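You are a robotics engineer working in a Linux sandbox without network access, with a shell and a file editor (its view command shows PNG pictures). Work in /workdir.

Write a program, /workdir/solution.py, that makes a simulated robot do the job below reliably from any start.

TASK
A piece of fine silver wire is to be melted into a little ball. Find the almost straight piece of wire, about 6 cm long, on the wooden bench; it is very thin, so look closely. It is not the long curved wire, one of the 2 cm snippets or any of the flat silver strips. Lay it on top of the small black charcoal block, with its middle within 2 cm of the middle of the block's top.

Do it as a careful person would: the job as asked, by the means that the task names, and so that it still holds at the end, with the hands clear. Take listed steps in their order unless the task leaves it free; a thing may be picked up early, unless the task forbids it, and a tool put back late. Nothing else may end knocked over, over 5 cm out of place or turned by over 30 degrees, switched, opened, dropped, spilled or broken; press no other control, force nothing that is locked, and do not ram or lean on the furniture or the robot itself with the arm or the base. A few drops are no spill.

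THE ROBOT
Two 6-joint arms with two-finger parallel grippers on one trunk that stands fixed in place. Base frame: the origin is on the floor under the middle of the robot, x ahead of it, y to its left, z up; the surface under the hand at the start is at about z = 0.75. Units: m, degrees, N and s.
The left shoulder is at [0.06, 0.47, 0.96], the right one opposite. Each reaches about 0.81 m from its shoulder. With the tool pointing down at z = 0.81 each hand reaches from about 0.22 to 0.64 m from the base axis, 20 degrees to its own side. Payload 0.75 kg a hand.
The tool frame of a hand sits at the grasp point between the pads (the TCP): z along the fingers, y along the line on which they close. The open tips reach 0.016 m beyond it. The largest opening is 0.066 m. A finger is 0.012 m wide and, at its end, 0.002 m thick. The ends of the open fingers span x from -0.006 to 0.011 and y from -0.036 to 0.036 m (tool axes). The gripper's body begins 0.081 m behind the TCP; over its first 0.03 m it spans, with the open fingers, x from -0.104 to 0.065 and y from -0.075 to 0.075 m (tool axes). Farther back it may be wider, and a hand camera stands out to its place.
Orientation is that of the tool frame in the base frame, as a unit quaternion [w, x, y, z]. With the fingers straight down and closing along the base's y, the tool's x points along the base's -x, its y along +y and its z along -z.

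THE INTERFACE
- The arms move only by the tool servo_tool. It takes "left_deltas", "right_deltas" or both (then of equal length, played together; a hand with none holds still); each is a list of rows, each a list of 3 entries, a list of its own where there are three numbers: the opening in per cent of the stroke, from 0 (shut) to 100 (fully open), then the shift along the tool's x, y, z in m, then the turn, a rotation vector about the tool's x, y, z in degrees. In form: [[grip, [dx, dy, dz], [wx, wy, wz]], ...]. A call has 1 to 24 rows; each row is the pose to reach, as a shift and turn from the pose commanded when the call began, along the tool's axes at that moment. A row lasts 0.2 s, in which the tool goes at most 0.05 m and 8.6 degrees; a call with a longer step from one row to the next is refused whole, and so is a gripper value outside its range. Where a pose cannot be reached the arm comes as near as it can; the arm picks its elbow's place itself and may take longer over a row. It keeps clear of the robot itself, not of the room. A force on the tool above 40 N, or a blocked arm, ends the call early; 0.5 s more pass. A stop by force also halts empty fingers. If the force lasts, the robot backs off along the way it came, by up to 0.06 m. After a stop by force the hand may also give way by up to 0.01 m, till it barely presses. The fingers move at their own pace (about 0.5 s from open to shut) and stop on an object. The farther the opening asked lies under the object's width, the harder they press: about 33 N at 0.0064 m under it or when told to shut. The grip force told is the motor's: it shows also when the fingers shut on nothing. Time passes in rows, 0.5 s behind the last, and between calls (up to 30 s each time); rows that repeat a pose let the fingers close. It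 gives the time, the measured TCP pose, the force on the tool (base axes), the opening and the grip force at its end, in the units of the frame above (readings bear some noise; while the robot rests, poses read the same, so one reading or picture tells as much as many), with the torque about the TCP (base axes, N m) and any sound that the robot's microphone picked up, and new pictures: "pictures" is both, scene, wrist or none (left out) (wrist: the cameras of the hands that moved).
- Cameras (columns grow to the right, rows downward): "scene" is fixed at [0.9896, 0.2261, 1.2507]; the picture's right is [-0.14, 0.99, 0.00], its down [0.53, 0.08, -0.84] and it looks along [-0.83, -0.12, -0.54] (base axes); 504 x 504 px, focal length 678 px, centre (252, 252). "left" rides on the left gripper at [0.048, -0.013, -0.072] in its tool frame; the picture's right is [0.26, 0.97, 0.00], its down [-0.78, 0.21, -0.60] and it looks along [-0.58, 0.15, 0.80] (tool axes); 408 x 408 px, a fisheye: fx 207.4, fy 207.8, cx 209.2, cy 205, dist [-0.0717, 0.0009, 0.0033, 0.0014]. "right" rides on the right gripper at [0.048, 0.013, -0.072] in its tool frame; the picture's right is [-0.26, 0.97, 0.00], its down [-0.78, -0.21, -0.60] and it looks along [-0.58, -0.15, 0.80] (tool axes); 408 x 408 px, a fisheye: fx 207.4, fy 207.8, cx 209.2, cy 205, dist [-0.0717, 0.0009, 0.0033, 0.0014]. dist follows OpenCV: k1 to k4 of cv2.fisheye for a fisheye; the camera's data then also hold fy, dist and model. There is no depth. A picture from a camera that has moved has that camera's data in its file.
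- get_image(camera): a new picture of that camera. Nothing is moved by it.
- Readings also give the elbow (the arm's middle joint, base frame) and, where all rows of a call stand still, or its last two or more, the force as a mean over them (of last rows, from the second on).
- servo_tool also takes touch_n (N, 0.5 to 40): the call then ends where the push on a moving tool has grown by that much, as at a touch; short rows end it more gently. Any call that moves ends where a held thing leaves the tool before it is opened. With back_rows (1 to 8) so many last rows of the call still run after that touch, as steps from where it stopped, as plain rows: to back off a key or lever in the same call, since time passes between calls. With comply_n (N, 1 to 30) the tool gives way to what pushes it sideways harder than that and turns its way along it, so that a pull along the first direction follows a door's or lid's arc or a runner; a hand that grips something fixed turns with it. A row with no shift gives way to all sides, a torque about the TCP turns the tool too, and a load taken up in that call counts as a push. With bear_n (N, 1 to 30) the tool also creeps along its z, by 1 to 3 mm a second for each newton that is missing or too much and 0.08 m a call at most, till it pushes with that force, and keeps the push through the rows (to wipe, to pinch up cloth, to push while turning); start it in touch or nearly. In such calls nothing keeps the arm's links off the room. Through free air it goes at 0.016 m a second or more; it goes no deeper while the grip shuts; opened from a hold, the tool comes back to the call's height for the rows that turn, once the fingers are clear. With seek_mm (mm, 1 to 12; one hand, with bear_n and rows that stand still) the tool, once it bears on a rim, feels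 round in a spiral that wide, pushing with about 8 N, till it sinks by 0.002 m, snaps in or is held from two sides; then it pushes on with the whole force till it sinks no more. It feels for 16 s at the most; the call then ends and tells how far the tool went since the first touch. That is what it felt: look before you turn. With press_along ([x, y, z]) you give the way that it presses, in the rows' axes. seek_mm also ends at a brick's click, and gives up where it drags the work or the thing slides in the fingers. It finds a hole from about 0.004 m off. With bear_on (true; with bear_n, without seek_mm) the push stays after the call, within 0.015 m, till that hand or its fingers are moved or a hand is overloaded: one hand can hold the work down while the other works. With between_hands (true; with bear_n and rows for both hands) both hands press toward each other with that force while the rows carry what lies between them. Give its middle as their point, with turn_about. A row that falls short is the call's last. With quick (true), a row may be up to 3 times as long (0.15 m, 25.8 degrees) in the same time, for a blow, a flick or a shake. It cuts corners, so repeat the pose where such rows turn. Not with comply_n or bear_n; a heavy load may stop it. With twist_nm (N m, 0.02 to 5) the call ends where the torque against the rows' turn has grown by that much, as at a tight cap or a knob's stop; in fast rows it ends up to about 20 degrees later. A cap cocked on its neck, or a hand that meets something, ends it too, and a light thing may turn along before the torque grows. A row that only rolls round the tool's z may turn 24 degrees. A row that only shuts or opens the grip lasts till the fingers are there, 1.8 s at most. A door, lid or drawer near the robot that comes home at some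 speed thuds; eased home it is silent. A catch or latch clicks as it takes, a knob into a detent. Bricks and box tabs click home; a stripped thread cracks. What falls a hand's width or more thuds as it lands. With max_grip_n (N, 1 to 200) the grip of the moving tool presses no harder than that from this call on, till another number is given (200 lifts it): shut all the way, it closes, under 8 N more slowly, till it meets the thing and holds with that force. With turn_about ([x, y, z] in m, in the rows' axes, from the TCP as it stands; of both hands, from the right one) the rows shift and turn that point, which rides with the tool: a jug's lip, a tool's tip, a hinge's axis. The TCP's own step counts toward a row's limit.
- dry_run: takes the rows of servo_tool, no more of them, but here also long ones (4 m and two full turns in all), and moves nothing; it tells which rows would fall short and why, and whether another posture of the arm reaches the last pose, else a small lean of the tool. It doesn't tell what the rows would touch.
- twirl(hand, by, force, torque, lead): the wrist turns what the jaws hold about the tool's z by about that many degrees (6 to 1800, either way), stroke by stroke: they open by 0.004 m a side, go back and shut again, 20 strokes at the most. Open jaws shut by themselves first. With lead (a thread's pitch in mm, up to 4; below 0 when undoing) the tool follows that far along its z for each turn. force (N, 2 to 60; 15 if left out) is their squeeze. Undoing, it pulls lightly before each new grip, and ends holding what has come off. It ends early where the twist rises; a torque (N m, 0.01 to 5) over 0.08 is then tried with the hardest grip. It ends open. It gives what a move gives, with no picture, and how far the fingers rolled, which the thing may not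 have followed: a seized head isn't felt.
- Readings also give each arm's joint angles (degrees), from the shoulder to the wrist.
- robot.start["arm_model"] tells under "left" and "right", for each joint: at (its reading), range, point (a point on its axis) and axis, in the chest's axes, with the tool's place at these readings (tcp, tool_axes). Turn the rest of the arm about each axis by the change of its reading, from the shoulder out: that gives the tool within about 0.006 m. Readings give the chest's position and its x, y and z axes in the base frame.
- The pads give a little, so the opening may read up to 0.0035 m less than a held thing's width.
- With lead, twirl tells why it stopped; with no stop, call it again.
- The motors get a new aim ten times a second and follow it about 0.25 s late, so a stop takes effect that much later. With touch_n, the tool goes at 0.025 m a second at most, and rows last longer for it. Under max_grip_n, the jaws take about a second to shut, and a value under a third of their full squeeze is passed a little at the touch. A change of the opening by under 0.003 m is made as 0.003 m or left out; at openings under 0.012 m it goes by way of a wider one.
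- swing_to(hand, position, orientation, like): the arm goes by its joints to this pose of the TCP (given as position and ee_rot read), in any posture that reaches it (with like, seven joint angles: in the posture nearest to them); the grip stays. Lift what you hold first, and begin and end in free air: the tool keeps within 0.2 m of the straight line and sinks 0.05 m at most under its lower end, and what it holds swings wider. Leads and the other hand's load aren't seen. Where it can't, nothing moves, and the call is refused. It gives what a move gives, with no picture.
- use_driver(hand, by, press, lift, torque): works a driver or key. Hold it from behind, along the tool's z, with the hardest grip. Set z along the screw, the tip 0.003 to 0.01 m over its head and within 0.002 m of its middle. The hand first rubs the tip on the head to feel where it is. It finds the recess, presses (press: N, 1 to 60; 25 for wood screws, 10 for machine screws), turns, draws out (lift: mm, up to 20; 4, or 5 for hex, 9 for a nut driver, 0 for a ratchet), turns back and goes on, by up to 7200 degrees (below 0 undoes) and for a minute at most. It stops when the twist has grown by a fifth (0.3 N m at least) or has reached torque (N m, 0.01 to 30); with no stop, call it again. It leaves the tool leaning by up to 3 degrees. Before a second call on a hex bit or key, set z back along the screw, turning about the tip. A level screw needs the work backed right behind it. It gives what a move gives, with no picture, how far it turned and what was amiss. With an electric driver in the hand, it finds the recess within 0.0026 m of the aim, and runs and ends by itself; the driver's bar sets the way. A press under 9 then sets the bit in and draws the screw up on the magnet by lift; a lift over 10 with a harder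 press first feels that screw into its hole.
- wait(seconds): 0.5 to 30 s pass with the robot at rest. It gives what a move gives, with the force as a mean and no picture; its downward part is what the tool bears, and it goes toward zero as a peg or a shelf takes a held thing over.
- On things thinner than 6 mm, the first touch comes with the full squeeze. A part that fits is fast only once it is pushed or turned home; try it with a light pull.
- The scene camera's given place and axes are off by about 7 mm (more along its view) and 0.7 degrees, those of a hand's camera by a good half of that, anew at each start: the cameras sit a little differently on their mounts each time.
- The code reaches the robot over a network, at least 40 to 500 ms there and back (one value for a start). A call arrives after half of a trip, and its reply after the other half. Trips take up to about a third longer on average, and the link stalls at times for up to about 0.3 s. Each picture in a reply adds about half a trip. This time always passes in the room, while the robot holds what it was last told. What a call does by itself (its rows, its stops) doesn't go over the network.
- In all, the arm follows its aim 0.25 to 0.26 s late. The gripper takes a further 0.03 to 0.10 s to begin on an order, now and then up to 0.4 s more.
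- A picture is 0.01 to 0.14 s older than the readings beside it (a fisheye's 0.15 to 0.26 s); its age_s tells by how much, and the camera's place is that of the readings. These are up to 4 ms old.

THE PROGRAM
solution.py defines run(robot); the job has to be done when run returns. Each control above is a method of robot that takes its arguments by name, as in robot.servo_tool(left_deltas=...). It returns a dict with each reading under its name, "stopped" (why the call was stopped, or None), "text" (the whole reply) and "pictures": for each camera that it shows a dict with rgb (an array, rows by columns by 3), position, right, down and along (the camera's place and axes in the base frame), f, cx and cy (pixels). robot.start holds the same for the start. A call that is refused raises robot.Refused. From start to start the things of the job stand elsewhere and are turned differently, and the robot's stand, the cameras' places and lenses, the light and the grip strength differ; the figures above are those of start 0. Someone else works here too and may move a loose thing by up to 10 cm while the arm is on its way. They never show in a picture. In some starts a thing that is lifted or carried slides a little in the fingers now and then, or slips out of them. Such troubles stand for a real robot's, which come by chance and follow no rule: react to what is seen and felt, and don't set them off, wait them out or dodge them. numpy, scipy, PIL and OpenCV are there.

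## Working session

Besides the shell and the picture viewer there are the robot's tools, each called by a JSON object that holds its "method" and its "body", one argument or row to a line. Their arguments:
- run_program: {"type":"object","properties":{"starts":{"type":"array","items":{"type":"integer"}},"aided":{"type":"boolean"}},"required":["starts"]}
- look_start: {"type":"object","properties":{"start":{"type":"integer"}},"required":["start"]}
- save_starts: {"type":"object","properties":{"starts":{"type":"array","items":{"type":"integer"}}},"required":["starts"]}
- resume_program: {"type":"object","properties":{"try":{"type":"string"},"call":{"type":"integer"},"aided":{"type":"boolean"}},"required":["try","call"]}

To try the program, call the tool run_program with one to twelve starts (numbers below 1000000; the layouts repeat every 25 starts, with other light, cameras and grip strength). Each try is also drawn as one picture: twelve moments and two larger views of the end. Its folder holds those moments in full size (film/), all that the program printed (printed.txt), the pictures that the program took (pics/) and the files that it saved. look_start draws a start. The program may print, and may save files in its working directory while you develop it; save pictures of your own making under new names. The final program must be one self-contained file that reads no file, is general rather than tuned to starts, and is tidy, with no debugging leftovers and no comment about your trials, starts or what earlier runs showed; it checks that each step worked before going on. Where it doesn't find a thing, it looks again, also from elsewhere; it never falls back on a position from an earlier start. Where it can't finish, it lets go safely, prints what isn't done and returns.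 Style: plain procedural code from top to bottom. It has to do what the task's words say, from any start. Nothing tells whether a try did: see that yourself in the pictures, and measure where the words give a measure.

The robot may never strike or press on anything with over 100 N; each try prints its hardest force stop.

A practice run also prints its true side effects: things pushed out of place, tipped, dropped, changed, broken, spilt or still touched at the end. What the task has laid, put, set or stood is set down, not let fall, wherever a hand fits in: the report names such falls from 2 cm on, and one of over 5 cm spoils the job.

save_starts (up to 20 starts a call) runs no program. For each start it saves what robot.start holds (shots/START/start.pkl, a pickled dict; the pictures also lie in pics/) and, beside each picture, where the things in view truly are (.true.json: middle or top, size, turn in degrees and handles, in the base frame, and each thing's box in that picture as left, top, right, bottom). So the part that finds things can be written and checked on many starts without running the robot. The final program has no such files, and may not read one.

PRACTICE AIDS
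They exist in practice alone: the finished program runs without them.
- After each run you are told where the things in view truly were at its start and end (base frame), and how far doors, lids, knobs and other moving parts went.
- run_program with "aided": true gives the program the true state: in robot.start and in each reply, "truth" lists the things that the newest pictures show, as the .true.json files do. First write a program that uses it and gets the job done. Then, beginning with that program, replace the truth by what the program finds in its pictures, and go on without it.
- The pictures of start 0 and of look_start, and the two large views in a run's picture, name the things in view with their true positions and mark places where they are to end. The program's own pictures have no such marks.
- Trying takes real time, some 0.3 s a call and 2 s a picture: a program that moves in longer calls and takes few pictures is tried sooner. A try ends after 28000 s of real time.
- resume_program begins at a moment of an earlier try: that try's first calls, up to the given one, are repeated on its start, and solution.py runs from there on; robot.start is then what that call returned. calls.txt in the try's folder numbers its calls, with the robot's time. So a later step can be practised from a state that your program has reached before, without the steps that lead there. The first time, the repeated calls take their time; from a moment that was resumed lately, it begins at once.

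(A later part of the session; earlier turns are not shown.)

```bash
cd /workdir; cat src/arm.py src/plan.py
```

```text
# ---------------------------------------------------------------- the left arm

JOINTS = [0, 1, 3, 4, 5, 6]
DEAD_BAND = np.array([0.3, 2.4, 0.7, 0.5, 0.7, 0.5])
SAG = np.array([0, -0.9, 0, 0, -0.2, 0])
SHOULDER = np.eye(6)[1]
PRESS = 6
arm = {}


def read_pose(reply, hand='left'):
    w, x, y, z = reply[hand + '_ee_rot']
    return np.array(reply[hand + '_position'], float), Rotation.from_quat([x, y, z, w]).as_matrix()


def tool_axes(heading, lean=0.0, roll=0.0):
    """Fingers down, closing across the heading; a lean points them toward the heading, a roll to its left."""
    return Rotation.from_euler('ZYX', [heading, -lean, roll], degrees=True).as_matrix() @ np.diag([-1.0, 1.0, -1.0])


def forward(angles):
    """Tool position, tool axes and Jacobian (per degree) at these joint angles."""
    model = arm['model']
    axes, origin, links = np.eye(3), np.zeros(3), []
    for joint, angle in zip(JOINTS, angles):
        axis = np.array(model['axis'][joint]) / np.linalg.norm(model['axis'][joint])
        point = np.array(model['point'][joint])
        links.append((axes @ axis, axes @ point + origin))
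        bend = turn(axis * np.radians(angle - model['at'][joint]))
        origin = origin + axes @ (point - bend @ point)
        axes = axes @ bend
    tcp = axes @ np.array(model['tcp']) + origin
    jacobian = np.radians([np.r_[np.cross(axis, tcp - point), axis] for axis, point in links]).T
    return tcp + arm['chest'], axes @ Rotation.from_matrix(np.array(model['tool_axes']).T).as_matrix(), jacobian


def inverse(position, axes, angles):
    angles = np.array(angles, float)
    for _ in range(25):
        at, turned, jacobian = forward(angles)
        step = np.linalg.solve(jacobian, np.r_[position - at, rotation(axes @ turned.T)])
        angles += step * min(1, 20 / (np.abs(step).max() + 1e-9))
        if np.abs(step).max() < 1e-4:
            break
    return angles


def joints():
    return inverse(*read_pose(arm['reply']), np.array(arm['reply']['left_joint angles'])[JOINTS])


def command_joints():
    return inverse(*arm['command'], joints())


def tip_pose():
    """Where the middle of the fingertips truly is, and the tool's true axes."""
    position, axes = read_pose(arm['reply'])
    return position + axes @ arm['tip'] + arm['shift'], arm['twist'] @ axes


def shoulder_place():
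    return arm['chest'] + arm['model']['point'][1]


def wrist_place(tip, axes):
    """Where the wrist has to be for this pose of the fingertips, from the shoulder."""
    return tip - arm['shift'] - arm['twist'].T @ axes @ (arm['tip'] + [0, 0, 0.2]) - shoulder_place()


def joints_for(tip, axes):
    wrist, axes = wrist_place(tip, axes), arm['twist'].T @ axes
    wrist *= min(1, 0.602 / np.linalg.norm(wrist))
    guess = [-bearing(wrist), 30, 95, 0, 55, wrap(bearing(-axes[:, 0]) - bearing(wrist))]
    return inverse(shoulder_place() + wrist + 0.2 * axes[:, 2], axes, guess)


def play(robot, poses, **options):
    """Sends (grip, position, axes) rows, and keeps track of the pose that is commanded."""
    (position, axes), (grip, at, turned) = arm['command'], poses[0]
    spin = rotation(turned @ axes.T)
    shares = np.linspace(0, 1, int(max(np.linalg.norm(at - position) / 0.045, np.linalg.norm(spin) / 0.14)) + 2)[1:-1]
    poses = [(grip, position + share * (at - position), turn(share * spin) @ axes) for share in shares] + poses
    for first in range(0, len(poses), 24):
        position, axes = arm['command']
        part = poses[first:first + 24]
        rows = [[grip, list(axes.T @ (at - position)), list(np.degrees(rotation(axes.T @ turned)))]
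                for grip, at, turned in part]
        arm['reply'] = robot.servo_tool(left_deltas=rows, **options)
        arm['command'], arm['grip'] = part[-1][1:], part[-1][0]
        if arm['reply']['stopped']:
            arm['command'] = read_pose(arm['reply'])
            arm['holding'] &= 'left the tool' not in arm['reply']['stopped']
            return False
        short = re.search(r'out of reach.*?row (\d+)', arm['reply']['text'])
        if short and 'bear_n' in options:
            arm['command'] = part[int(short[1]) - 1][1:]
            return False
    return True


def move_joints(robot, angles, grip, step=0.03, hold=1, ahead=0, **options):
    """Moves the command to these joint angles; a first row takes it ahead by the joints' play."""
    limits = np.array(arm['model']['range'])[JOINTS].T + [[0.7], [-0.7]]
    start, angles = np.clip([command_joints() + ahead, angles], *limits)
    (position, axes, _), (at, turned, _) = forward(start), forward(angles)
    count = int(np.ceil(max(np.linalg.norm(at - position) / step, np.linalg.norm(rotation(turned @ axes.T)) / 0.11, 1)))
    shares = np.minimum(np.arange(int(np.abs(ahead).max() < 0.5), count + hold + 1) / count, 1)
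    return play(robot, [(grip,) + forward(start + (angles - start) * share)[:2] for share in shares], **options)


def steer(robot, goal, grip, **options):
    """One move to these joint angles, with each joint's sag and friction allowed for."""
    before = joints()
    way = np.sign(goal - before)
    moving = np.abs(goal - before) > [0.06, 0.12, 0.12, 0.18, 0.18, 0.36]
    command = command_joints()
    angles = np.where(moving, goal + arm['sag'] + way * DEAD_BAND / 2, command)
    ahead = moving * np.clip(angles - command - (goal - before), -DEAD_BAND, DEAD_BAND)
    free = move_joints(robot, angles, grip, ahead=ahead, **options)
    if free:
        arm['sag'] = np.clip(arm['sag'] + moving * np.clip(0.75 * (goal - joints()), -1.5, 1.5), -5, 5)
    return free


def go(robot, tip, axes, grip, **options):
    return steer(robot, joints_for(tip, axes), grip, **options)


def settle(robot, goal, grip, within=0.0012, **options):
    """Repeats the move till the fingertips are there, but not against something that holds them up."""
    (position, axes, _), sag, heights = forward(goal), arm['sag'].copy(), []
    for _ in range(6):
        free = steer(robot, goal, grip, **options)
        at, turned = read_pose(arm['reply'])
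        miss = np.abs((at - position) * [1, 1, 0.6]).max()
        heights.append(at[2] - position[2])
        if not free or (len(heights) > 2 and min(heights[-3:]) > 0.002 and np.ptp(heights[-3:]) < 0.001):
            arm['sag'] = sag
            return False
        if miss < within and np.abs(rotation(turned @ axes.T)).max() < 8 * within:
            break
    return miss < 3 * within


def pressing(force):
    return dict(bear_n=force, press_along=list(arm['command'][1].T @ [0, 0, -1.0]))


def touch_down(robot, tip, axes, grip):
    """Lands the fingertips there: the last millimetres by the shoulder alone, which keeps them from drifting."""
    goal = joints_for(tip, axes)
    if not settle(robot, goal - 0.7 * SHOULDER, grip, step=0.008):
        return False
    angles = command_joints()
    angles[1] = goal[1] + arm['sag'][1] + DEAD_BAND[1] / 2 + 0.8
    if not move_joints(robot, angles, grip, step=0.005):
        return False
    return play(robot, [(grip,) + arm['command']] * 4, **pressing(PRESS)) and tip_pose()[0][2] < BENCH_Z + 0.005


def drag_lead(way):
    """How far the command must run ahead of fingertips that slide this way: shift and turn."""
    outward = unit(bearing(tip_pose()[0] - shoulder_place()))
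    sideways = np.cross([0, 0, 1], outward)
    inward = (1 - np.clip(way @ outward / 0.3, -1, 1)) / 2
    return np.r_[-0.008 * inward * outward + 0.009 * (way @ sideways) * sideways,
                 np.radians(1.3 * inward * sideways + 0.55 * (way @ sideways) * outward)]


def slide_command(robot, change, count, **options):
    position, axes = arm['command']
    tip = position + axes @ arm['tip']
    poses = []
    for share in np.r_[np.arange(1, count + 1) / count, 1]:
        turned = turn(change[3:] * share) @ axes
        poses.append((arm['grip'], tip + change[:3] * share - turned @ arm['tip'], turned))
    return play(robot, poses, **options)


def drag(robot, path):
    """Slides the pressing fingertips through the (tip, axes) poses of the path."""
    lead, last = np.zeros(6), tip_pose()
    for tip, axes in path:
        at, turned = tip_pose()
        ahead = np.r_[(tip - last[0]) * [1, 1, 0], rotation(axes @ last[1].T)]
        behind = np.r_[(last[0] - at) * [1, 1, 0], rotation(last[1] @ turned.T)]
        way = ahead[:3] + behind[:3]
        wanted = drag_lead(way / max(np.linalg.norm(way), 0.003))
        change = ahead + 0.6 * behind + wanted - lead
        count = int(np.ceil(max(np.linalg.norm(change[:3]) / 0.003, np.linalg.norm(change[3:]) / 0.04, 1)))
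        if not slide_command(robot, change, count, **pressing(PRESS)):
            return False
        lead, last = wanted, (tip, axes)
    return True


def slack():
    """How the command differs from the measured pose: shift of the fingertips over the bench, and turn."""
    (position, axes), (at, turned) = arm['command'], read_pose(arm['reply'])
    return np.r_[(position + axes @ arm['tip'] - at - turned @ arm['tip']) * [1, 1, 0], rotation(axes @ turned.T)]


def lift_off(robot, rest):
    """Takes the pull off the fingertips, then raises them by the shoulder alone, so that nothing is dragged."""
    slide_command(robot, rest - slack(), 2, **pressing(3))
    arm['command'] = np.r_[arm['command'][0][:2], read_pose(arm['reply'])[0][2]], arm['command'][1]
    free = move_joints(robot, command_joints() - 4 * SHOULDER, arm['grip'], step=0.008)
    angles, arm['sag'][1] = command_joints(), SAG[1]
    lag = joints()[1] + SAG[1] - DEAD_BAND[1] / 2 - angles[1]
    arm['command'] = arm['command'][0] + [0, 0, lag * forward(angles)[2][2, 1]], arm['command'][1]
    return free


# ---------------------------------------------------------------- where the hand and the wire may go

SPAN = 0.017
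BODY = np.array([[x, side * y, -height] for side in (1, -1) for height in (0.096, 0.14) for x, y in
                 ((-0.11, 0.055), (-0.11, 0), (-0.07, 0.06), (-0.06, 0), (-0.035, 0.075), (0, 0.075), (0, 0),
                  (0.035, 0.075), (0.068, 0.035), (0.068, 0))] + [[0.06, -0.013, -0.08]])
FINGERS = np.array([[x * height, y * (0.017 + height * 0.55), -height] for x in (-0.4, 0.4) for y in (-1, 0, 1)
                    for height in (0, 0.03, 0.06)])
PLACES = MAP[20:460:3, 100:580:3]
HEADINGS = np.arange(-90, 90, 7.5)
bench = {}


def clearance(tip, axes):
    """How far the hand stays from the torch, wherever its nozzle points, and above the other tall things."""
    points = tip + np.r_[BODY, FINGERS] @ axes.T
    room = 0.05
    if 'tall' in bench:
        away = read_map(bench['tall'], points[None])[0] - np.repeat([0.02, 0], [len(BODY), len(FINGERS)])
        room = min(room, np.maximum(away, points[:, 2] - BENCH_Z - 0.075).min())
        near = np.abs(in_block(bench['block'], points)) < BLOCK[:2] / 2 + 0.006
        room = np.where(near.all(1), points[:, 2] - BENCH_Z - BLOCK[2] + 0.002, room).min()
    if bench.get('torch') is not None:
        out, height = np.linalg.norm((points - bench['torch'])[:, :2], axis=1), points[:, 2] - BENCH_Z
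        for beyond in (np.c_[out - 0.028, height - 0.155], np.c_[out - 0.068, np.abs(height - 0.125) - 0.012]):
            room = min(room, (np.linalg.norm(np.maximum(beyond, 0), axis=1) + np.minimum(beyond.max(1), 0)).min())
    return room


def strain(tip, axes):
    """How awkward a pose is: stretched out, close to something, or with the wrist rolled near its stop."""
    wrist = wrist_place(tip, axes)
    reach, roll = np.linalg.norm(wrist), abs(wrap(bearing(-axes[:, 0]) - bearing(wrist)))
    farthest = min(0.597, 0.59 + wrist[2] / 4)  # with the wrist low, the shoulder meets its stop sooner
    return (np.interp(reach, [0.565, 0.578, 0.7], [0, 0.5, 13]) + 300 * max(reach - farthest, 0)
            + 100 * max(0.02 - clearance(tip, axes), 0) + max(roll - 140, 0) / 10 + max(roll - 168, 0))


def depth(points):
    """How far in from the bench's near edge."""
    return (points - bench['edge']['at']) @ unit(bench['edge']['heading'])


def stretch(points):
    """How far the wrist is from the shoulder when the hand stands upright there."""
    return np.linalg.norm(points - shoulder_place() - arm['shift'] + 0.215 * arm['twist'][2], axis=-1)


def must_lean(points, heading):
    """Where the hand cannot stand nearly upright on a wire with this heading, for want of reach or for the torch."""
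    far = stretch(points) - np.abs((points - shoulder_place()) @ unit(heading + 90)) * 0.028 > 0.587
    return far if bench['torch'] is None else far | (np.linalg.norm(points - bench['torch'], axis=-1) < 0.15)


def in_block(block, points):
    """How far from the block's middle, along it and across it."""
    return (points - block['at']) @ np.array([unit(block['heading']), unit(block['heading'] + 90)]).T


def beside_block(block, margin):
    return (np.abs(in_block(block, MAP)) < BLOCK[:2] / 2 + margin).all(2)


def beside_wire(wire, margin):
    cells = np.ones(MAP.shape[:2], np.uint8)
    line = (arc(wire, np.linspace(-WIRE_LENGTH / 2, WIRE_LENGTH / 2, 9)) - MAP[0, 0])[:, 1::-1] * 1000
    cv2.polylines(cells, [line.round().astype(np.int32)], False, 0)
    return ndimage.distance_transform_edt(cells) < margin * 1000


def without_wire(things, wire):
    """The map of things, less the wire and the specks that its glints leave beside it."""
    things = things * ~beside_wire(wire, 0.003)
    groups, count = ndimage.label(things > 0, np.ones((3, 3)))
    weight = np.where(beside_wire(wire, 0.015), 1, 40)
    return things * (ndimage.sum_labels(weight, groups, np.arange(count + 1)) >= 40)[groups]


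def nearness(cells):
    gap = ndimage.distance_transform_edt(~cells) if cells.any() else np.full(cells.shape, 99.0)
    return 8 * cells + np.exp(-gap / 2) + 0.02 * np.exp(-gap / 8)


def plan_routes():
    """For each place and heading of the wire, the next one on the safest way to the edge, where it lies square."""
    things, thick = bench['things'], cv2.dilate(bench['thick'].astype(np.uint8), disc(7)) > 0
    for_wire = np.maximum(nearness(things > 0.7), 0.05 * nearness(things > 0.2))
    for_fingers = np.maximum(2 * for_wire, nearness(thick))
    offsets = np.dstack(np.mgrid[-32:33, -32:33]) / 1000
    inside, leaning, cost = depth(PLACES), np.array([must_lean(PLACES, heading) for heading in HEADINGS]), []
    for heading in HEADINGS:
        along, across = np.abs(offsets @ unit(heading)[:2]), np.abs(offsets @ unit(heading + 90)[:2])
        wire, fingers = (along < WIRE_LENGTH / 2) & (across < 0.0015), (np.abs(along - SPAN - 0.001) < 0.0015) & (across < 0.006)
        risk = cv2.filter2D(for_wire, -1, wire / 3) + cv2.filter2D(for_fingers, -1, fingers / 3)
        cost.append(1 + 3 * np.maximum(read_map(risk, PLACES), 0))
    cost = np.array(cost) + np.interp(stretch(PLACES), [0.56, 0.6, 0.68, 0.72], [0, 3, 8, 200]) + 3 * leaning
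    cost += np.interp(inside, [0.015, 0.027], [300, 0])
    nodes = np.arange(cost.size).reshape(cost.shape)
    links = [(nodes, np.roll(nodes, 1, 0), 6 * (cost + np.roll(cost, 1, 0)) + 1e5 * (leaning | np.roll(leaning, 1, 0)))]
    rows, columns = inside.shape
    for i, j in ((1, 0), (0, 1), (1, 1), (1, -1), (2, 1), (2, -1), (1, 2), (1, -2)):
        here = np.s_[..., :rows - i, max(-j, 0):columns - max(j, 0)]
        there = np.s_[..., i:, max(j, 0):columns - max(-j, 0)]
        sideways = np.interp(np.abs(wrap(bearing((i, j)) - HEADINGS, 180)), [0, 14, 90], [0, 8, 1500])[:, None, None]
        toll = cost[here] + cost[there] + sideways * (leaning[here] | leaning[there])
        links.append((nodes[here], nodes[there], 3 * np.hypot(i, j) * toll))
    starts, ends, lengths = [np.concatenate([link[k].ravel() for link in links]) for k in range(3)]
    square = np.abs(HEADINGS - bench['edge']['heading'])[:, None, None] < 4
    goals = square & (np.abs(inside - 0.03) < 0.0016) & (np.abs(stretch(PLACES) - 0.46) < 0.1) & (cost < 4)
    if not goals.any():
        raise Stuck("there is no free place at the bench's edge")
    graph = sparse.csr_matrix((lengths, (starts, ends)), shape=(cost.size, cost.size))
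    bench['next'] = dijkstra(graph, directed=False, indices=nodes[goals], return_predecessors=True, min_only=True)[1]
    bench.update(cost=cost, leaning=leaning)


def route_from(wire):
    """The planned way of the wire as rows of x, y, heading, cost and whether the hand must lean."""
    cell = np.clip(np.round((wire['at'] - PLACES[0, 0])[:2] / 0.003), 0, np.array(PLACES.shape[:2]) - 1).astype(int)
    node = np.ravel_multi_index((round((wire['heading'] + 90) / 7.5) % len(HEADINGS), *cell), bench['cost'].shape)
    route, heading = [], wire['heading']
    while node >= 0:
        k, i, j = np.unravel_index(node, bench['cost'].shape)
        heading += wrap(HEADINGS[k] - heading, 180)
        route.append([*PLACES[i, j, :2], heading, bench['cost'][k, i, j], bench['leaning'][k, i, j]])
        node = bench['next'][node]
    route = np.array(route + route[-1:] * 2)
    return np.c_[ndimage.uniform_filter1d(route[:, :4], 5, axis=0, mode='nearest'), route[:, 4]]
```

```bash
cd /workdir; cat src/job.py
```

```text
# ---------------------------------------------------------------- moving about and looking

OPEN, SPREAD, AJAR, SHUT = 100, 52, 18, 0
HOVER = 0.033
NOWHERE = np.zeros(MAP.shape[:2], np.float32)
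SURVEY = [(0.42, 0.05, 0.94, -45, 10), (0.58, 0.13, 0.94, -30, 15), (0.47, 0.24, 0.94, -30, -5),
          (0.52, 0.18, 0.86, -10, -5), (0.47, 0.07, 0.86, -40, 0), (0.37, 0.0, 0.86, -45, -10),
          (0.36, 0.1, 0.86, -110, 0), (0.37, 0.19, 0.86, 0, -10)]


def crossing(tip, axes, height):
    """Poses on a level, straight way from above the fingertips to above the goal."""
    here, first, last = tip_pose()[0], joints(), joints_for(tip, axes)
    count = int(np.ceil(max(np.linalg.norm((tip - here)[:2]) / 0.06, np.abs(last - first)[3:].max() / 45, 1)))
    return [(level(here + share * (tip - here), height), arm['twist'] @ forward(first + share * (last - first))[1])
            for share in np.linspace(0, 1, count + 1)]


def travel(robot, tip, axes, grip):
    """Up, across and down to the goal; higher where the way would pass too close to the block or the torch."""
    here, turned = tip_pose()
    room = min(0.012, clearance(here, turned), clearance(tip, axes)) - 0.002
    for height in (0, BENCH_Z + 0.05, 0.93):
        way = crossing(tip, axes, max(here[2], tip[2], height))
        if min(clearance(*pose) for pose in way) > room:
            break
    way = way[int(way[0][0][2] - here[2] < 0.012):len(way) - int(way[-1][0][2] - tip[2] < 0.012)]
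    return all(go(robot, *pose, grip, hold=0) for pose in way) and go(robot, tip, axes, grip, hold=2)


def look(robot, reaches=(14, 5, 3)):
    """A picture from the hand. Where it can be fitted to the bench's grain, it also tells where the hand truly is."""
    view = make_view(robot.get_image(camera='left')['pictures']['left'])
    position, axes = read_pose(arm['reply'])
    tip, at, aim = position + axes @ arm['tip'], view['at'], view['axes']
    view['clear'] = clear_of_fingers(view, tip, axes, arm['reply']['left_finger_gap'])
    view['at'], view['axes'] = tip + arm['shift'] + arm['twist'] @ (at - tip), arm['twist'] @ aim
    fitted = register(view, bench['grain'], reaches) or register(view, bench['grain'], (35, 12, 5, 3))
    if fitted:
        arm['twist'] = fitted['axes'] @ aim.T
        arm['shift'] = fitted['at'] + arm['twist'] @ (tip - at) - tip
    else: note('no registration')  # dev
    LOG[-1].update(view=dict(at=(fitted or view)['at'], axes=(fitted or view)['axes'], fitted=bool(fitted)), pose=(position, axes, arm['reply']['left_finger_gap'], arm['tip']))  # dev
    return dict(fitted or view, fitted=bool(fitted))


def get_ready(robot):
    """Clears the scene camera's view, maps the bench's grain with it and finds the fingertips in the hand's camera."""
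    start = robot.start
    arm.update(model=start['arm_model']['left'], chest=np.array(start['chest position']), reply=start,
               command=read_pose(start), grip=OPEN, holding=False, sag=SAG.copy(),
               tip=np.array([0.004, 0, 0.015]), shift=np.zeros(3), twist=np.eye(3))
    position, axes = read_pose(start, 'right')
    aside = axes.T @ (np.array([0.3, -0.38, 1.05]) - position)
    shares = np.linspace(0, 1, int(np.linalg.norm(aside) / 0.045) + 2)[1:]
    robot.servo_tool(right_deltas=[[OPEN, list(aside * share), [0, 0, 0]] for share in shares])
    go(robot, np.array([0.3, 0.45, 1.03]), tool_axes(0), OPEN)
    bench['scene'] = make_view(robot.get_image(camera='scene')['pictures']['scene'])
    bench['grain'] = wood_grain(bench['scene'])
    for x, y, z, heading, lean in SURVEY[:3]:
        go(robot, np.array([x, y, z]), tool_axes(heading, lean), OPEN, hold=3)
        view = make_view(robot.get_image(camera='left')['pictures']['left'])
        position, axes = read_pose(arm['reply'])
        tip, miss = find_fingertips(dict(view, at=axes.T @ (view['at'] - position), axes=axes.T @ view['axes']))
        note('tips', np.round(tip * 1000, 1), round(miss, 1))  # dev
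        if miss < 2.5:
            arm['tip'] = tip
            return
    raise Stuck("the fingertips were not found in the hand's camera")


def survey(robot, offset):
    """Looks over the bench from above, and finds its edge, the torch, the block and all that shines."""
    views = []
    for x, y, z, heading, lean in SURVEY:
        pose = np.array([x, y, z]) + offset, tool_axes(heading + 500 * offset[1], lean)
        if z < 0.9 and views and 'torch' not in bench:
            bench['torch'] = find_torch(views + [bench['scene']])
        if (z > 0.9 or 'torch' in bench) and clearance(*pose) > 0.015 and travel(robot, *pose, OPEN):
            views += [view for view in [look(robot, (25, 10, 4))] if view['fitted']]
    if len(views) < 3:
        raise Stuck("the hand's camera does not recognise the bench")
    if 'edge' not in bench:
        bench['scene'], *views = true_up(bench['scene'], views)
    grains = [wood_grain(view) for view in views + [bench['scene']]]
    seen = sum(grain[1] for grain in grains)
    bench['grain'] = sum(grain[0] for grain in grains) / np.maximum(seen, 1), np.minimum(seen, 1)
    bench.update(edge=find_edge(views), torch=find_torch(views), block=find_block(views), shiny=find_shiny(views))
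    on_bench, block = depth(MAP) > 0.006, bench['block']
    block['top'] = sum(mottling(view, top_of(block)) / pixel_size(view, block['at']) ** 2
                       for view in views + [bench['scene']] if shown(view, top_of(block)).all())
    bulky = find_bulky(views) & on_bench & ~beside_block(block, 0.02)
    bench['tall'] = ndimage.distance_transform_edt(solid(bulky, 7) == 0).astype(np.float32) / 1000
    bench['thick'] = (solid(bulky, 7) > 0) | beside_block(block, 0.002)
    bench['things'] = np.maximum(find_small(bench['shiny']) * on_bench * ~beside_block(block, 0.01), bulky | bench['thick'])
    note('survey', len(views), 'block', mm(block['at']), block['heading'], round(block['score'], 2), 'torch', mm(bench['torch']), 'edge', mm(bench['edge']['at'][0]))  # dev


def lines_in(views, others, bare):
    """The thin lines that these views show, leaving out those that belong to other things."""
    def lines(points, hidden=0.3):
        line, seen = np.array([thin_lines(view, points, bare) for view in views], np.float32).swapaxes(0, 1)
        line = np.sqrt((seen * line ** 2).sum(0) / np.maximum(seen.sum(0), 1))
        return np.where(seen.any(0) & (read_map(others, points) < 0.5), line, np.float32(hidden))

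    return lines


def measure_wire(lines, guess, reach, swing):
    """The wire near its guessed place and heading."""
    wires = find_wires(lines, guess['at'], reach, guess['heading'] + np.arange(-swing, swing + 1, 2.5), 0.0005)
    wire = max(wires, key=lambda wire: wire['score'] - 3 * np.linalg.norm(wire['at'] - guess['at']))
    return fit_ends(lines, find_wires(lines, wire['at'], 0.003, wire['heading'] + np.arange(-1.5, 2, 1), 0.0005)[0])


def look_at_wire(robot, wire, hold, others, reach=0.02, swing=25, sure=0.55):
    """Hovers over the wire with the hand turned for this hold, and measures it; from more places if it shows dimly."""
    tip = hold['tip'] + 0.008 * unit(bearing(-hold['axes'][:, 0]))
    tip = level(tip + max(0.004 - depth(tip), 0) * unit(bench['edge']['heading']), BENCH_Z + HOVER)
    aside = [tip + way * 0.022 * unit(wire['heading']) for way in (1, -1)]
    aside = min(aside, key=lambda place: strain(place, hold['axes']) + (depth(place) < 0.004))
    views, found = [], dict(wire, score=0)
    for place, enough in ((tip, sure), (aside, sure), (tip + 0.006 * UP, sure - 0.15)):
        if found['score'] < enough and travel(robot, place, hold['axes'], hold['grip'] if hold['steps'] else OPEN):
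            views.append(look(robot))
            wires = [measure_wire(lines_in(some, others, depth(MAP) < 0.004), wire, reach, swing)
                     for some in (views, views[-1:])[:len(views)]]
            found = max(wires + [found], key=lambda wire: wire['score'])
            note('  look' + '2' * (len(views) - 1), mm(found['at'][:2]), round(found['heading']), found['side'], 'score %.2f' % found['score'], 'miss', mm([(found['at'] - wire['at']) @ unit(wire['heading']), (found['at'] - wire['at']) @ unit(wire['heading'] + 90)]), round(found['heading'] - wire['heading']), 'truth', wire_truth())  # dev
    return found


def search_wire(robot):
    """Surveys the bench and looks closely at the likeliest lines, from other places too till one is the wire."""
    for offset in ([0, 0, 0], [-0.03, -0.05, 0], [0.01, 0.05, 0]):
        survey(robot, np.array(offset))
        guesses = find_wires(lambda points: np.where(depth(points) < 0.004, 0.35, shiny_lines(bench['shiny'], points)),
                             level([0.44, 0.09]), 0.25, np.arange(-90, 90, 2.5), 0.001)
        guesses = [guess for guess in guesses if depth(guess['at']) > 0
                   and read_map(bench['thick'], arc(guess, [np.linspace(-0.025, 0.025, 11)])).mean() < 0.15]
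        note('guesses', *['%.2f%s' % (g['score'], mm(g['at'][:2])) for g in guesses[:4]])  # dev
        best = dict(score=1.05)
        for guess in guesses[:4]:
            things = without_wire(bench['things'], guess)
            hold = pressing_hold(guess, [np.r_[guess['at'][:2], guess['heading']]], must_lean(guess['at'], guess['heading']))
            if guess['score'] + 0.75 < best['score'] or clearance(hold['tip'], hold['axes']) < -0.015:
                continue
            wire = look_at_wire(robot, guess, hold, things, 0.01, 5, 0.75)
            if wire['score'] > 0.55 and wire['score'] + guess['score'] > best['score']:
                best = dict(score=wire['score'] + guess['score'], wire=wire, things=without_wire(things, wire))
        if 'wire' in best:
            touched = (best['things'] > 0.7) & beside_wire(best['wire'], 0.004)
            bench.update(things=best['things'], touched=cv2.dilate(touched.astype(np.uint8), disc(4)))
            return best['wire']
    raise Stuck('the short wire was not found on the bench')


# ---------------------------------------------------------------- sliding the wire to the edge

def carried(wire, step, tip, axes):
    """The pose of fingertips that have slid the wire to this step (x, y, heading)."""
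    spin = turn(np.radians(step[2] - wire['heading']) * UP)
    return level(step) + spin @ (tip - wire['at']), spin @ axes


def pressing_hold(wire, steps, leaning, along=None):
    """The easiest pose that presses on the wire for these steps: with spread fingers, or with shut ones on one spot.

    Across the wire the hand can lean only a little, or the fingers' corners would stand on the bench.
    """
    if leaning and along is None:
        along = SPAN * np.sign(unit(wire['heading']) @ (shoulder_place() - wire['at']))
    tip, holds = arc(wire, [-SPAN, SPAN] if along is None else [along]).mean(0), []
    for heading in (wire['heading'] + 90, wire['heading'] - 90):
        outward = [np.sign(unit(heading + side) @ (tip - shoulder_place())) for side in (0, 90)]
        for lean in (0, 1.5, 3, 4.5):
            for roll in range(0, 41, 8) if leaning else (0,):
                axes = tool_axes(heading, lean * outward[0], roll * outward[1])
                cost = max(strain(*pose) for pose in [(tip, axes)] + [carried(wire, step, tip, axes) for step in steps[-1:]])
                cost += lean / 5 + roll / 30 + 0.15 * np.linalg.norm(rotation(axes @ tip_pose()[1].T))
                place = tip + 0.001 * UP + lean * outward[0] * 0.0003 * unit(heading)
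                holds.append(dict(tip=place, axes=axes, grip=SPREAD if along is None else SHUT, steps=steps, strain=cost))
    return min(holds, key=lambda hold: hold['strain'])


def overhang(wire):
    """How far the wire's end stands out over the edge, and the wire's heading in over the bench."""
    skew = wrap(wire['heading'] - bench['edge']['heading'], 180)
    return WIRE_LENGTH / 2 - depth(wire['at']) / max(np.cos(np.radians(skew)), 0.1), bench['edge']['heading'] + skew


def next_hold(wire):
    """What to do next with the wire: a hold and the steps (x, y, heading) to slide it by, or none to pick it up."""
    out, inward = overhang(wire)
    skew, start = abs(inward - bench['edge']['heading']), np.r_[wire['at'][:2], wire['heading']]
    inner = np.sign(unit(wire['heading']) @ unit(inward))
    if skew < 22 and out > 0.014:
        tip = arc(wire, inner * (max(out - 0.015, 0.0015) - WIRE_LENGTH / 2))
        return dict(tip=tip, axes=tool_axes(inward + 180, 8), grip=AJAR, steps=[])
    along = np.linspace(-WIRE_LENGTH / 2, WIRE_LENGTH / 2, 30)
    touching = along[read_map(bench['touched'], arc(wire, [along]))[0] > 0.5]
    if len(touching):  # pressed onto another wire, it would flick that away: first draw it off by its free end
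        way = -1 if touching.mean() > 0 else 1
        shift = way * min((way * touching).max() + WIRE_LENGTH / 2 + 0.008, 0.03) * unit(wire['heading'])
        leaning = must_lean(arc(wire, way * 0.02) + shift, wire['heading'])
        return pressing_hold(wire, [start + shift / 2, start + shift], leaning, way * 0.02)
    if skew < 18 and out > -0.012:
        shift = (out - 0.019) * unit(inward)
        return pressing_hold(wire, [start + shift / 2, start + shift], False, inner * 0.012)
    if depth(arc(wire, [-SPAN, SPAN])).min() < 0.006:
        shift = 0.024 * unit(bench['edge']['heading'])
        return pressing_hold(wire, [start + shift / 2, start + shift], False, inner * 0.008)
    route = route_from(wire)
    leaning = route[0, 4]
    if leaning:  # pressed on one spot, the wire follows only lengthwise
        across = unit(start[2] + 90)
        drift = (route[:, :3] - start) @ across
        route[:, :2] -= (drift - np.clip(drift, -0.003, 0.003))[:, None] * across[:2]
        route[:, 2] = start[2]
    pace = np.abs(np.diff(route[:, :3], axis=0, prepend=route[:1, :3]))
    effort = np.cumsum(np.maximum(np.hypot(*pace[:, :2].T) / 0.045, pace[:, 2] / 35) * np.interp(route[:, 3], [3, 10], [1, 1.6]))
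    last = max(np.searchsorted(effort, 1) - 1, 1)
    switches = np.flatnonzero(route[:, 4] != leaning)
    if len(switches):
        last = min(last, switches[0] + 2)
        if leaning:  # a little farther than needed, since such strokes fall short
            route[last, :2] += 0.005 * unit(start[2])[:2] * np.sign((route[last, :3] - start) @ unit(start[2]))
    count = int(np.ceil(effort[last] * 3.6)) or 1
    steps = [route[round(last * (k + 1) / count), :3] for k in range(count)]
    return pressing_hold(wire, steps, leaning)


def slide(robot, wire, hold):
    """One stroke: lands on the wire, slides it by the hold's steps and lifts off. Gives where the wire should be."""
    landed = touch_down(robot, hold['tip'], hold['axes'], hold['grip'])
    rest, (tip, axes) = slack(), tip_pose()
    note('stroke grip', hold['grip'], 'tool', round(bearing(-axes[:, 0])), 'lean', round(np.degrees(np.arccos(-axes[2, 2]))), 'r %.3f w %.3f q %.0f' % (stretch(tip), np.linalg.norm(wrist_place(tip, axes)), joints()[1]), 'land', landed, mm([(tip - hold['tip']) @ unit(wire['heading']), (tip - hold['tip']) @ unit(wire['heading'] + 90), tip[2] - BENCH_Z]), 'to', mm(hold['steps'][-1][:2]), round(hold['steps'][-1][2]), 'sag', np.round(arm['sag'][1:3]).astype(int).tolist())  # dev
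    if landed and abs((tip - hold['tip']) @ unit(wire['heading'] + 90)) < 0.0045:
        drag(robot, [carried(wire, step, tip, hold['axes']) for step in hold['steps']])
        end, turned = tip_pose()
        spin = 0.75 * rotation(turned @ axes.T)[2] * (hold['grip'] == SPREAD)
        wire = dict(wire, at=level(end + turn(spin * UP) @ (wire['at'] - tip)), heading=wire['heading'] + np.degrees(spin))
    lift_off(robot, rest)
    return wire


def slide_to_edge(robot, wire):
    """Stroke by stroke, with a look before each, till the wire's end can be taken. None if the wire is lost."""
    plan_routes()
    pickle.dump({k: v for k, v in bench.items() if k in ('things', 'thick', 'edge', 'torch', 'block', 'shiny', 'tall', 'touched')}, open('bench%d.pkl' % len(LOG), 'wb'))  # dev
    for stroke in range(45):
        if stroke == 3:
            bench['touched'] = NOWHERE
        hold = next_hold(wire)
        found = look_at_wire(robot, wire, hold, bench['things'])
        if found['score'] < 0.3:
            found = look_at_wire(robot, wire, dict(hold, grip=OPEN), bench['things'], 0.05, 60)
            if found['score'] < 0.45:
                return None
        wire, hold = found, next_hold(found)
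        tip, axes = tip_pose()
        if np.linalg.norm(rotation(hold['axes'] @ axes.T)) < 0.45 and np.linalg.norm((hold['tip'] - tip)[:2]) < 0.05:
            if not hold['steps']:
                return wire
            wire = slide(robot, wire, hold)
    raise Stuck('the wire could not be slid to the edge')


# ---------------------------------------------------------------- picking it up and laying it down

def wire_in_hand(view, held):
    """Where the wire's middle is, in tool axes, by the arc that runs out from the fingers; None if there is none."""
    tip, axes = tip_pose()
    lines, fits = lines_in([view], NOWHERE, NOWHERE + 1), []
    root, heading = tip + axes @ held['root'], bearing(axes @ held['along'])
    along, across = np.arange(-40, 132) * 0.0005, np.arange(-24, 25) * 0.0005
    curve = 4 * WIRE_BOW / WIRE_LENGTH ** 2 * along * (along - 0.05)
    for swing in range(-36, 37, 2):
        for bow in (-1, 0, 1):
            points = patch(root, heading + swing, along, across) + bow * curve[:, None] * unit(heading + swing + 90)
            line = lines(points[:, 60:], 0.45)
            strength = line[:, :70].mean(1)
            row = 17 + strength[17:32].argmax()
            end = 60 + np.cumsum(line[row - 2:row + 3].max(0) - 0.55).argmax()
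            middle = points[row, end - round(WIRE_LENGTH / 0.001)]
            fits.append((strength[row] - np.median(strength), axes.T @ (middle - tip), axes.T @ unit(heading + swing)))
    score, middle, along = max(fits, key=lambda fit: fit[0])
    note('  in hand %.2f' % score, 'change', mm(middle - held['middle']), round(bearing(axes @ along) - heading), 'at', mm(tip + axes @ middle), wire_truth())  # dev
    if score < 0.35:
        return None
    return dict(held, middle=middle, along=along) if np.linalg.norm(middle - held['middle']) < 0.015 else held


def pinch(robot):
    """Shuts the fingers lightly, since a full squeeze can shoot out so thin a wire; anew if they stop short of it."""
    for limit in (6, 6, 6, 6, 200):
        if arm['grip'] == SHUT:
            play(robot, [(AJAR,) + arm['command']] * 2)
        play(robot, [(SHUT,) + arm['command']] * 2, max_grip_n=limit)
        note('pinch', arm['reply']['left_finger_gap'], arm['reply']['left_finger_force'], wire_truth())  # dev
        if arm['reply']['left_finger_force'] > 1.2:
            return


def pick_up(robot, wire):
    """Takes the wire by the end that stands out, lifts it and brings it in over the bench. None if that fails."""
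    hold, inward = next_hold(wire), unit(overhang(wire)[1])
    for place in (hold['tip'], hold['tip'] - 0.003 * inward):
        settle(robot, joints_for(place + 0.008 * UP, hold['axes']), AJAR, step=0.008)
        settle(robot, joints_for(place - 0.009 * UP, hold['axes']), AJAR, step=0.004)
        tip, axes = tip_pose()
        if tip[2] < BENCH_Z - 0.005:
            break
        note('did not get down', mm(tip - place))  # dev
    else:
        go(robot, tip + HOVER * UP, axes, AJAR, step=0.008)
        return None
    pinch(robot)
    tip, axes = tip_pose()
    arm.update(holding=True, home=(level(tip + 0.06 * inward, BENCH_Z + HOVER), axes))
    held = dict(root=axes.T @ (level(tip) - tip), middle=axes.T @ (wire['at'] - tip), along=axes.T @ inward)
    note('gripped', mm(tip - hold['tip']), 'overhang', mm(overhang(wire)[0]))  # dev
    go(robot, level(tip, BENCH_Z + 0.008), axes, SHUT, step=0.005)
    go(robot, *arm['home'], SHUT, step=0.012, hold=2)
    if arm['holding']:
        held = wire_in_hand(look(robot), held) or wire_in_hand(nudge(robot), held)
    if arm['holding'] and not held:
        put_back(robot)
    return held if arm['holding'] else None


def nudge(robot):
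    """Another look from a little aside, in other light."""
    tip, axes = tip_pose()
    go(robot, tip, turn(0.3 * UP * np.sign(-joints()[5])) @ axes, arm['grip'], hold=2)
    return look(robot)


def laying_pose(held, block):
    """The easiest pose that holds the wire level, its middle over the block's and the fingertips just above the top."""
    along, poses = held['along'], []
    down = UP - along[2] * along
    down /= np.linalg.norm(down)
    upright, now = np.array([along, np.cross(-down, along), -down]), tip_pose()[1]
    for heading in range(-180, 180, 15):
        for roll in range(-30, 31, 6):
            axes = turn(np.radians(heading) * UP) @ turn([np.radians(roll), 0, 0]) @ upright
            tip = level(block['at'] - axes @ held['middle'], BENCH_Z + BLOCK[2] + 0.003 + 0.006 * abs(axes[2, 1]))
            askew = abs(np.sin(np.radians(heading - block['heading'])))
            change = np.linalg.norm(rotation(axes @ now.T))
            poses.append((strain(tip + 0.015 * UP, axes) + abs(roll) / 40 + 0.6 * askew + 0.1 * change, tip, axes))
    note('lay strain %.1f' % min(p[0] for p in poses))  # dev
    return min(poses, key=lambda pose: pose[0])[1:]


def carry(robot, tip, axes):
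    """Brings the held wire there low over the bench, so that it cannot fall far."""
    way = crossing(tip, axes, BENCH_Z + HOVER + 0.002)
    return all(go(robot, *pose, SHUT, step=0.02, hold=2 * (pose is way[-1])) for pose in way[1:])


def let_go(robot, tip, axes):
    """Lowers the fingertips to that place, opens them a little and rises."""
    settle(robot, joints_for(tip, axes), SHUT, step=0.004)
    note('down', mm(tip_pose()[0] - tip), wire_truth())  # dev
    play(robot, [(7,) + arm['command']] * 4)
    arm['holding'] = False
    note('loose', arm['reply']['left_finger_gap'], wire_truth())  # dev
    go(robot, tip + 0.012 * UP, axes, 7, step=0.004, max_grip_n=200)
    go(robot, tip + 0.03 * UP, axes, AJAR, hold=2)


def put_back(robot):
    """Sets the wire down on the bench where it was lifted in from the edge."""
    tip, axes = arm['home']
    carry(robot, tip, axes)
    let_go(robot, level(tip, BENCH_Z + 0.003), axes)


def lay_down(robot, held):
    """Carries the wire to the block and sets it down there; back on the bench if the block has been moved."""
    tip, axes = laying_pose(held, bench['block'])
    for place in (arm['home'][0] + 0.02 * unit(bench['edge']['heading']), tip):
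        carry(robot, place, axes)
        if not arm['holding'] and np.linalg.norm((tip_pose()[0] - tip)[:2]) > 0.04:
            return None
    view = look(robot)
    held = wire_in_hand(view, held) or held
    block = recognise_block(view, bench['block']) or recognise_block(nudge(robot), bench['block'])
    note('tool', round(bearing(-axes[:, 0])), round(np.degrees(np.arccos(-axes[2, 2]))), 'block', mm(bench['block']['at']), block_truth())  # dev
    if not block:
        put_back(robot)
        return None
    bench['block'], tip = block, level(block['at'] - axes @ held['middle'], tip[2])
    carry(robot, tip, axes)
    let_go(robot, tip, axes)
    return dict(at=block['at'] + BLOCK[2] * UP, heading=bearing(axes @ held['along']))


def lies_on_block(robot, laid):
    """Looks at the block's top from up to three places, till the wire is seen near its middle."""
    (tip, axes), views = tip_pose(), []
    for shift in (0.005, -0.02, 0.02):
        place = tip + shift * unit(laid['heading'] + 180) + abs(shift) * UP
        if strain(place, axes) < strain(tip, axes) + 3 and go(robot, place, axes, AJAR, hold=2):
            views.append(look(robot))
            wire = measure_wire(lines_in(views, NOWHERE, NOWHERE + 1), laid, 0.022, 35)
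            note('laid %.2f' % wire['score'], mm(wire['at'] - laid['at']), wire_truth(), block_truth())  # dev
            block = recognise_block(views[-1], bench['block'])
            if block and wire['score'] > 0.3 and np.linalg.norm((wire['at'] - block['at'])[:2]) < 0.018:
                return True
    return False


def do_job(robot):
    get_ready(robot)
    wire = None
    for _ in range(6):
        wire = slide_to_edge(robot, wire or search_wire(robot))
        held = wire and pick_up(robot, wire)
        if held:
            wire, laid = None, lay_down(robot, held)
            if laid and lies_on_block(robot, laid):
                return
    raise Stuck('the wire did not stay in the fingers')


def run(robot):
    try:
        do_job(robot)
        print('Done: the wire lies on the charcoal block.')
    except (Stuck, robot.Refused) as reason:
        print('Not done: the wire is not seen to lie on the block;', reason)
        note('Not done:', reason)  # dev
    if arm['holding']:
        put_back(robot)
    tip, axes = tip_pose()
    go(robot, level(tip, max(tip[2], 0.95)), axes, arm['grip'])
```

```bash
cd /workdir; cat nt.sh st.py t4.py; python3 st.py 052_start58; python3 st.py 052_start9
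```

```text
# compact notes: nt.sh run [from] [count]
sed -e 's/truth (\(\[[^]]*\]\), \([-0-9]*\)\.0, \([0-9]*\))/T\1 \2 \3/' -e 's/, /,/g' -e 's/stroke grip/S/' -e 's/land True//' -e 's/ score//' -e 's/,750\]/]/g' runs/$1/notes.txt | tail -n +${2:-1} | head -n ${3:-200} | cut -c1-120
# st.py run : one line per stroke: plan and what the wire then did
import re,sys
ls=open(f'runs/{sys.argv[1]}/notes.txt').read().split('\n'); last=None; pend=None; sc=''
for l in ls:
    m=re.match(r'\s+look\d* \[(-?\d+), (-?\d+)\] (-?\d+) (-?\d) score (\S+)',l)
    if m: last=m.groups(); continue
    if not l: continue
    if pend: print(pend,'=>',last and '%s,%s %s s%s %s'%last); pend=None
    m=re.match(r'stroke grip (\d+) tool (\S+) lean (\d+) r (\S+) w (\S+) q (\d+) land (\w+) (\[.*?\]) to (\[.*?\]) (\S+)',l)
    if m: g=m.groups(); pend=('%s,%s %s: '%last[:3]+'g%s t%s l%s w%s %s%s to %s %s'%(g[0],g[1],g[2],g[4][2:],'' if g[6]=='True' else 'FAIL',g[7],g[8],g[9])).replace(', ',',')
    else: print(re.sub(r'\.0\b','',l.replace(', ',','))[:110])
exec(open('lab.py').read())
def show(run,a,b):
    L=load_run(run); tw=np.eye(3); sh=np.zeros(3)
    for i,r in enumerate(L[:b]):
        if 'view' in r:
            v=make_view(r['pictures']['left']); p,R,g,t=r['pose']; tip=p+R@t
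            tw=r['view']['axes']@v['axes'].T; sh=r['view']['at']+tw@(tip-v['at'])-tip
            if i>=a: print(i,'look',np.round(sh*1000).astype(int),np.round((tip+sh)*1000-[0,0,750]).astype(int))
        elif r.get('left_position') is not None and i>=a:
            p,R=read_pose(r); P=p+R@t+sh; A=tw@R; w=wtruth(r); q=np.array(r['left_joint angles'])[JOINTS]
            print(i,'%.0f %.0f %.1f'%tuple(P*1000-[0,0,750]),'lv%.1f pt%.1f h%d'%(np.degrees(A[2,1]),np.degrees(A[2,0]),wrap(bearing(-A[:,0])+90,180)),'q %.1f %.1f %.1f'%(q[1],q[2],q[4]),'F%d'%np.linalg.norm(r['left_contact_force']),w and ('%d %d'%tuple(np.array(w['centre'][:2])*1000),int(w['yaw']),w['tilt']))
show(sys.argv[1],int(sys.argv[2]),int(sys.argv[3]))
tips [ 8.4  5.  10.8] 15.6
tips [-0.5  4.9 12.9] 0.5
survey 8 block [613,93,750] 10 0.56 torch [590,-71,750] edge 253
guesses 0.85[520,154] 0.46[512,292] 0.45[287,109] 0.41[363,286]
520,153 -65: g52 t24 l0 w564 [0,0,3] to [520,153] -105 => 520,153 -66 s1 0.71
520,153 -66: g52 t25 l0 w565 [0,0,3] to [520,153] -105 => 516,155 -69 s1 0.70
516,155 -69: g52 t22 l0 w561 [1,1,2] to [520,153] -98 => 514,153 -55 s-1 0.64
514,153 -55: g52 t-144 l0 w548 [0,1,4] to [520,153] -83 => 523,150 -63 s1 0.61
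523,150 -63: g52 t27 l1 w568 [1,1,3] to [520,150] -98 => 521,153 -61 s1 0.70
521,153 -61: g52 t29 l0 w565 [0,-1,2] to [520,153] -98 => 519,154 -61 s1 0.71
519,154 -61: g52 t29 l0 w564 [0,1,2] to [520,153] -98 => 513,152 -57 s-1 0.74
513,152 -57: g52 t34 l0 w556 [0,-1,2] to [520,153] -90 => 513,153 -61 s-1 0.74
513,153 -61: g52 t29 l1 w561 [3,2,3] to [520,153] -90 => 509,150 -70 s-1 0.69
509,150 -70: g52 t20 l1 w557 [-2,-1,3] to [517,147] -98 => 506,152 -90 s1 0.56
506,152 -90: g52 t1 l0 w554 [0,1,2] to [512,136] -120 => 499,144 -64 s1 0.65
499,144 -64: g52 t26 l0 w551 [-1,-1,3] to [502,124] -92 => 499,135 -75 s1 0.59
499,135 -75: g52 t16 l0 w560 [1,1,2] to [500,111] -110 => 500,127 -82 s1 0.74
500,127 -82: g52 t9 l3 w558 [0,0,3] to [495,101] -118 => 494,113 -69 s1 0.61
494,113 -69: g52 t22 l0 w565 [0,0,3] to [499,112] -100 => 500,121 -54 s1 0.82
500,121 -54: g52 t37 l1 w564 [1,0,3] to [502,119] -89 => 497,119 -49 s-1 0.62
497,119 -49: g52 t41 l0 w562 [-1,2,3] to [502,120] -82 => 494,119 -51 s-1 0.74
494,119 -51: g52 t39 l1 w564 [-1,0,3] to [502,120] -83 => 492,122 -63 s-1 0.63
492,122 -63: g52 t27 l0 w559 [0,1,2] to [499,118] -93 => 488,120 -76 s-1 0.58
488,120 -76: g52 t14 l0 w559 [1,2,2] to [499,113] -102 => 494,117 -93 s1 0.68
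494,117 -93: g52 t-3 l3 w558 [0,0,3] to [492,94] -124 => 497,113 -89 s1 0.61
497,113 -89: g52 t1 l3 w563 [0,1,3] to [492,94] -124 => 493,112 -72 s-1 0.63
493,112 -72: g52 t18 l0 w565 [1,0,3] to [498,108] -106 => 483,115 -81 s-1 0.44
483,115 -81: g52 t9 l0 w558 [1,0,2] to [498,108] -106 => 483,115 -82 s-1 0.45
483,115 -82: g52 t8 l0 w558 [1,0,3] to [498,108] -106 => 492,114 -85 s-1 0.60
492,114 -85: g52 t5 l3 w559 [1,1,3] to [495,101] -118 => 488,109 -90 s-1 0.59
488,109 -90: g52 t0 l3 w558 [1,0,3] to [495,100] -118 => 489,107 -92 s-1 0.52
489,107 -92: g52 t-1 l3 w560 [1,0,3] to [494,97] -122 => 485,108 -95 s-1 0.52
485,108 -95: g52 t-4 l3 w556 [2,0,3] to [489,92] -126 => 486,110 -108 s-1 0.56
486,110 -108: g52 t-18 l3 w553 [0,0,3] to [484,82] -127 => 485,109 -107 s-1 0.58
485,109 -107: g52 t-17 l4 w553 [0,2,3] to [487,87] -127 => 487,105 -116 s-1 0.69
487,105 -116: g52 t-26 l3 w557 [1,1,3] to [478,72] -128 => 476,80 -118 s-1 0.54
476,80 -118: g52 t-28 l3 w565 [0,0,3] to [464,49] -142 => 476,80 -118 s-1 0.54
Not done: the wire could not be slid to the edge
tips [ 6.8 -0.5  5. ] 1.2
survey 8 block [594,78,750] 0 0.54 torch [580,-27,750] edge 238
guesses 0.72[514,29] 0.52[435,228] 0.46[289,-20] 0.39[475,273]
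survey 8 block [594,77,750] 0 0.54 torch [583,-25,750] edge 238
guesses 0.77[513,31] 0.62[476,333] 0.53[443,234] 0.44[428,259]
survey 8 block [592,77,750] 0 0.49 torch [579,-30,750] edge 238
guesses 0.69[514,29] 0.42[566,199] 0.41[316,211] 0.40[301,247]
513,30 -66: g0 t24 l32 w515 [1,1,3] to [497,65] -66 => 508,48 -72 s1 0.56
508,48 -72: g0 t18 l33 w510 [1,1,4] to [492,89] -72 => 503,67 -80 s1 0.34
503,67 -80: g0 t10 l25 w526 FAIL[2,3,7] to [495,104] -80 => 505,56 -73 s1 0.53
505,56 -73: g0 t17 l24 w522 [2,1,3] to [489,96] -73 => 507,58 -73 s-1 0.31
507,58 -73: g0 t17 l25 w527 FAIL[3,2,8] to [492,98] -73 => 508,53 -66 s1 0.58
508,53 -66: g0 t24 l25 w518 [1,1,2] to [488,93] -66 => 501,78 -71 s1 0.39
501,78 -71: g0 t19 l9 w553 FAIL[2,1,5] to [490,100] -71 => 506,63 -69 s1 0.61
506,63 -69: g0 t21 l25 w519 FAIL[2,2,5] to [490,98] -69 => 506,63 -70 s1 0.69
506,63 -70: g0 t20 l25 w516 [2,0,3] to [490,98] -70 => 499,84 -75 s1 0.37
499,84 -75: g0 t15 l8 w553 [1,2,4] to [491,99] -75 => 502,73 -78 s1 0.43
502,73 -78: g0 t12 l17 w540 FAIL[1,2,7] to [493,98] -78 => 503,67 -74 s1 0.79
503,67 -74: g0 t16 l16 w539 [2,0,3] to [491,98] -74 => 500,86 -76 s-1 0.38
500,86 -76: g0 t13 l8 w551 [1,2,5] to [493,100] -76 => 500,85 -76 s-1 0.39
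500,85 -76: g0 t14 l9 w551 [2,1,5] to [494,100] -76 => 493,84 -77 s1 0.85
493,84 -77: g0 t13 l8 w547 FAIL[2,0,5] to [487,97] -77 => 492,84 -76 s1 0.86
492,84 -76: g0 t14 l9 w543 [2,1,3] to [486,96] -76 => 483,94 -80 s-1 0.79
483,94 -80: g52 t9 l1 w568 [2,2,4] to [469,78] -60 => 467,82 -69 s-1 0.81
467,82 -69: g52 t21 l0 w564 [1,0,3] to [463,75] -38 => 460,78 -46 s-1 0.91
460,78 -46: g52 t44 l0 w560 [1,0,3] to [459,74] -9 => 456,73 -18 s-1 0.83
456,73 -18: g52 t71 l0 w561 [1,0,4] to [433,39] 0 => 437,49 -19 s1 0.83
437,49 -19: g52 t70 l0 w566 [1,-1,4] to [423,30] 0 => 419,30 -2 s1 0.91
419,30 -2: g52 t88 l0 w565 [1,0,3] to [383,7] 0 => 381,8 -1 s1 0.89
381,8 -1: g52 t-91 l1 w563 [3,-1,3] to [337,3] 0 => 337,5 0 s1 0.90
337,5 0: g52 t-89 l0 w542 [1,-1,3] to [292,6] 0 => 293,9 0 s1 0.83
293,9 0: g52 t-91 l1 w518 [2,-1,4] to [268,9] 0 => 275,15 2 s1 0.82
275,15 2: g0 t-88 l0 w509 [-1,1,3] to [248,14] 2 => 251,18 0 s1 0.67
pinch 0.0006 0.2 ([263,22,750],-22,0)
pinch 0 0.8 ([263,25,753],-15,17)
pinch 0 0.1 ([260,0,750],-71,0)
pinch 0 24.1 ([261,-1,750],-71,0)
gripped [-2,1,-5] overhang 16
  in hand 0.09 change [-49,-7,7] -28 at [261,26,789] ([261,-1,750],-71,0)
  in hand 0.09 change [-45,-10,7] -10 at [263,22,789] ([261,-1,750],-71,0)
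down [-1,-1,0] ([261,-1,750],-71,0)
loose 0.0044 ([261,-1,750],-71,0)
247,-4 -49: g0 t-139 l0 w517 [2,0,3] to [271,-4] -49 => 270,-2 -51 s1 0.56
270,-2 -51: g52 t-141 l0 w515 [1,0,3] to [268,-3] -22 => 269,-1 -28 s1 0.77
269,-1 -28: g52 t-118 l1 w514 [2,0,4] to [268,0] 0 => 268,2 -11 s1 0.83
268,2 -11: g0 t-101 l0 w519 [-1,1,3] to [248,6] -11 => 247,12 -11 s1 0.76
pinch 0 24 ([261,17,754],-26,25)
gripped [1,0,-6] overhang 20
  in hand 0.76 change [5,-1,-1] 4 at [311,-1,791] ([320,5,794],-26,20)
lay strain 3
  in hand 0.75 change [-5,-3,2] 4 at [610,65,792] ([613,69,796],-148,41)
  block seen 0.98 [-1,0,0]
tool 45 31 block [592,77,750] [595,82,760]
down [0,0,1] ([593,79,786],-150,41)
loose 0.004 ([591,78,777],-122,96)
laid 0.54 [-5,-9,0] ([589,71,769],-116,82) [595,82,760]
  block seen 0.95 [1,0,0]
```

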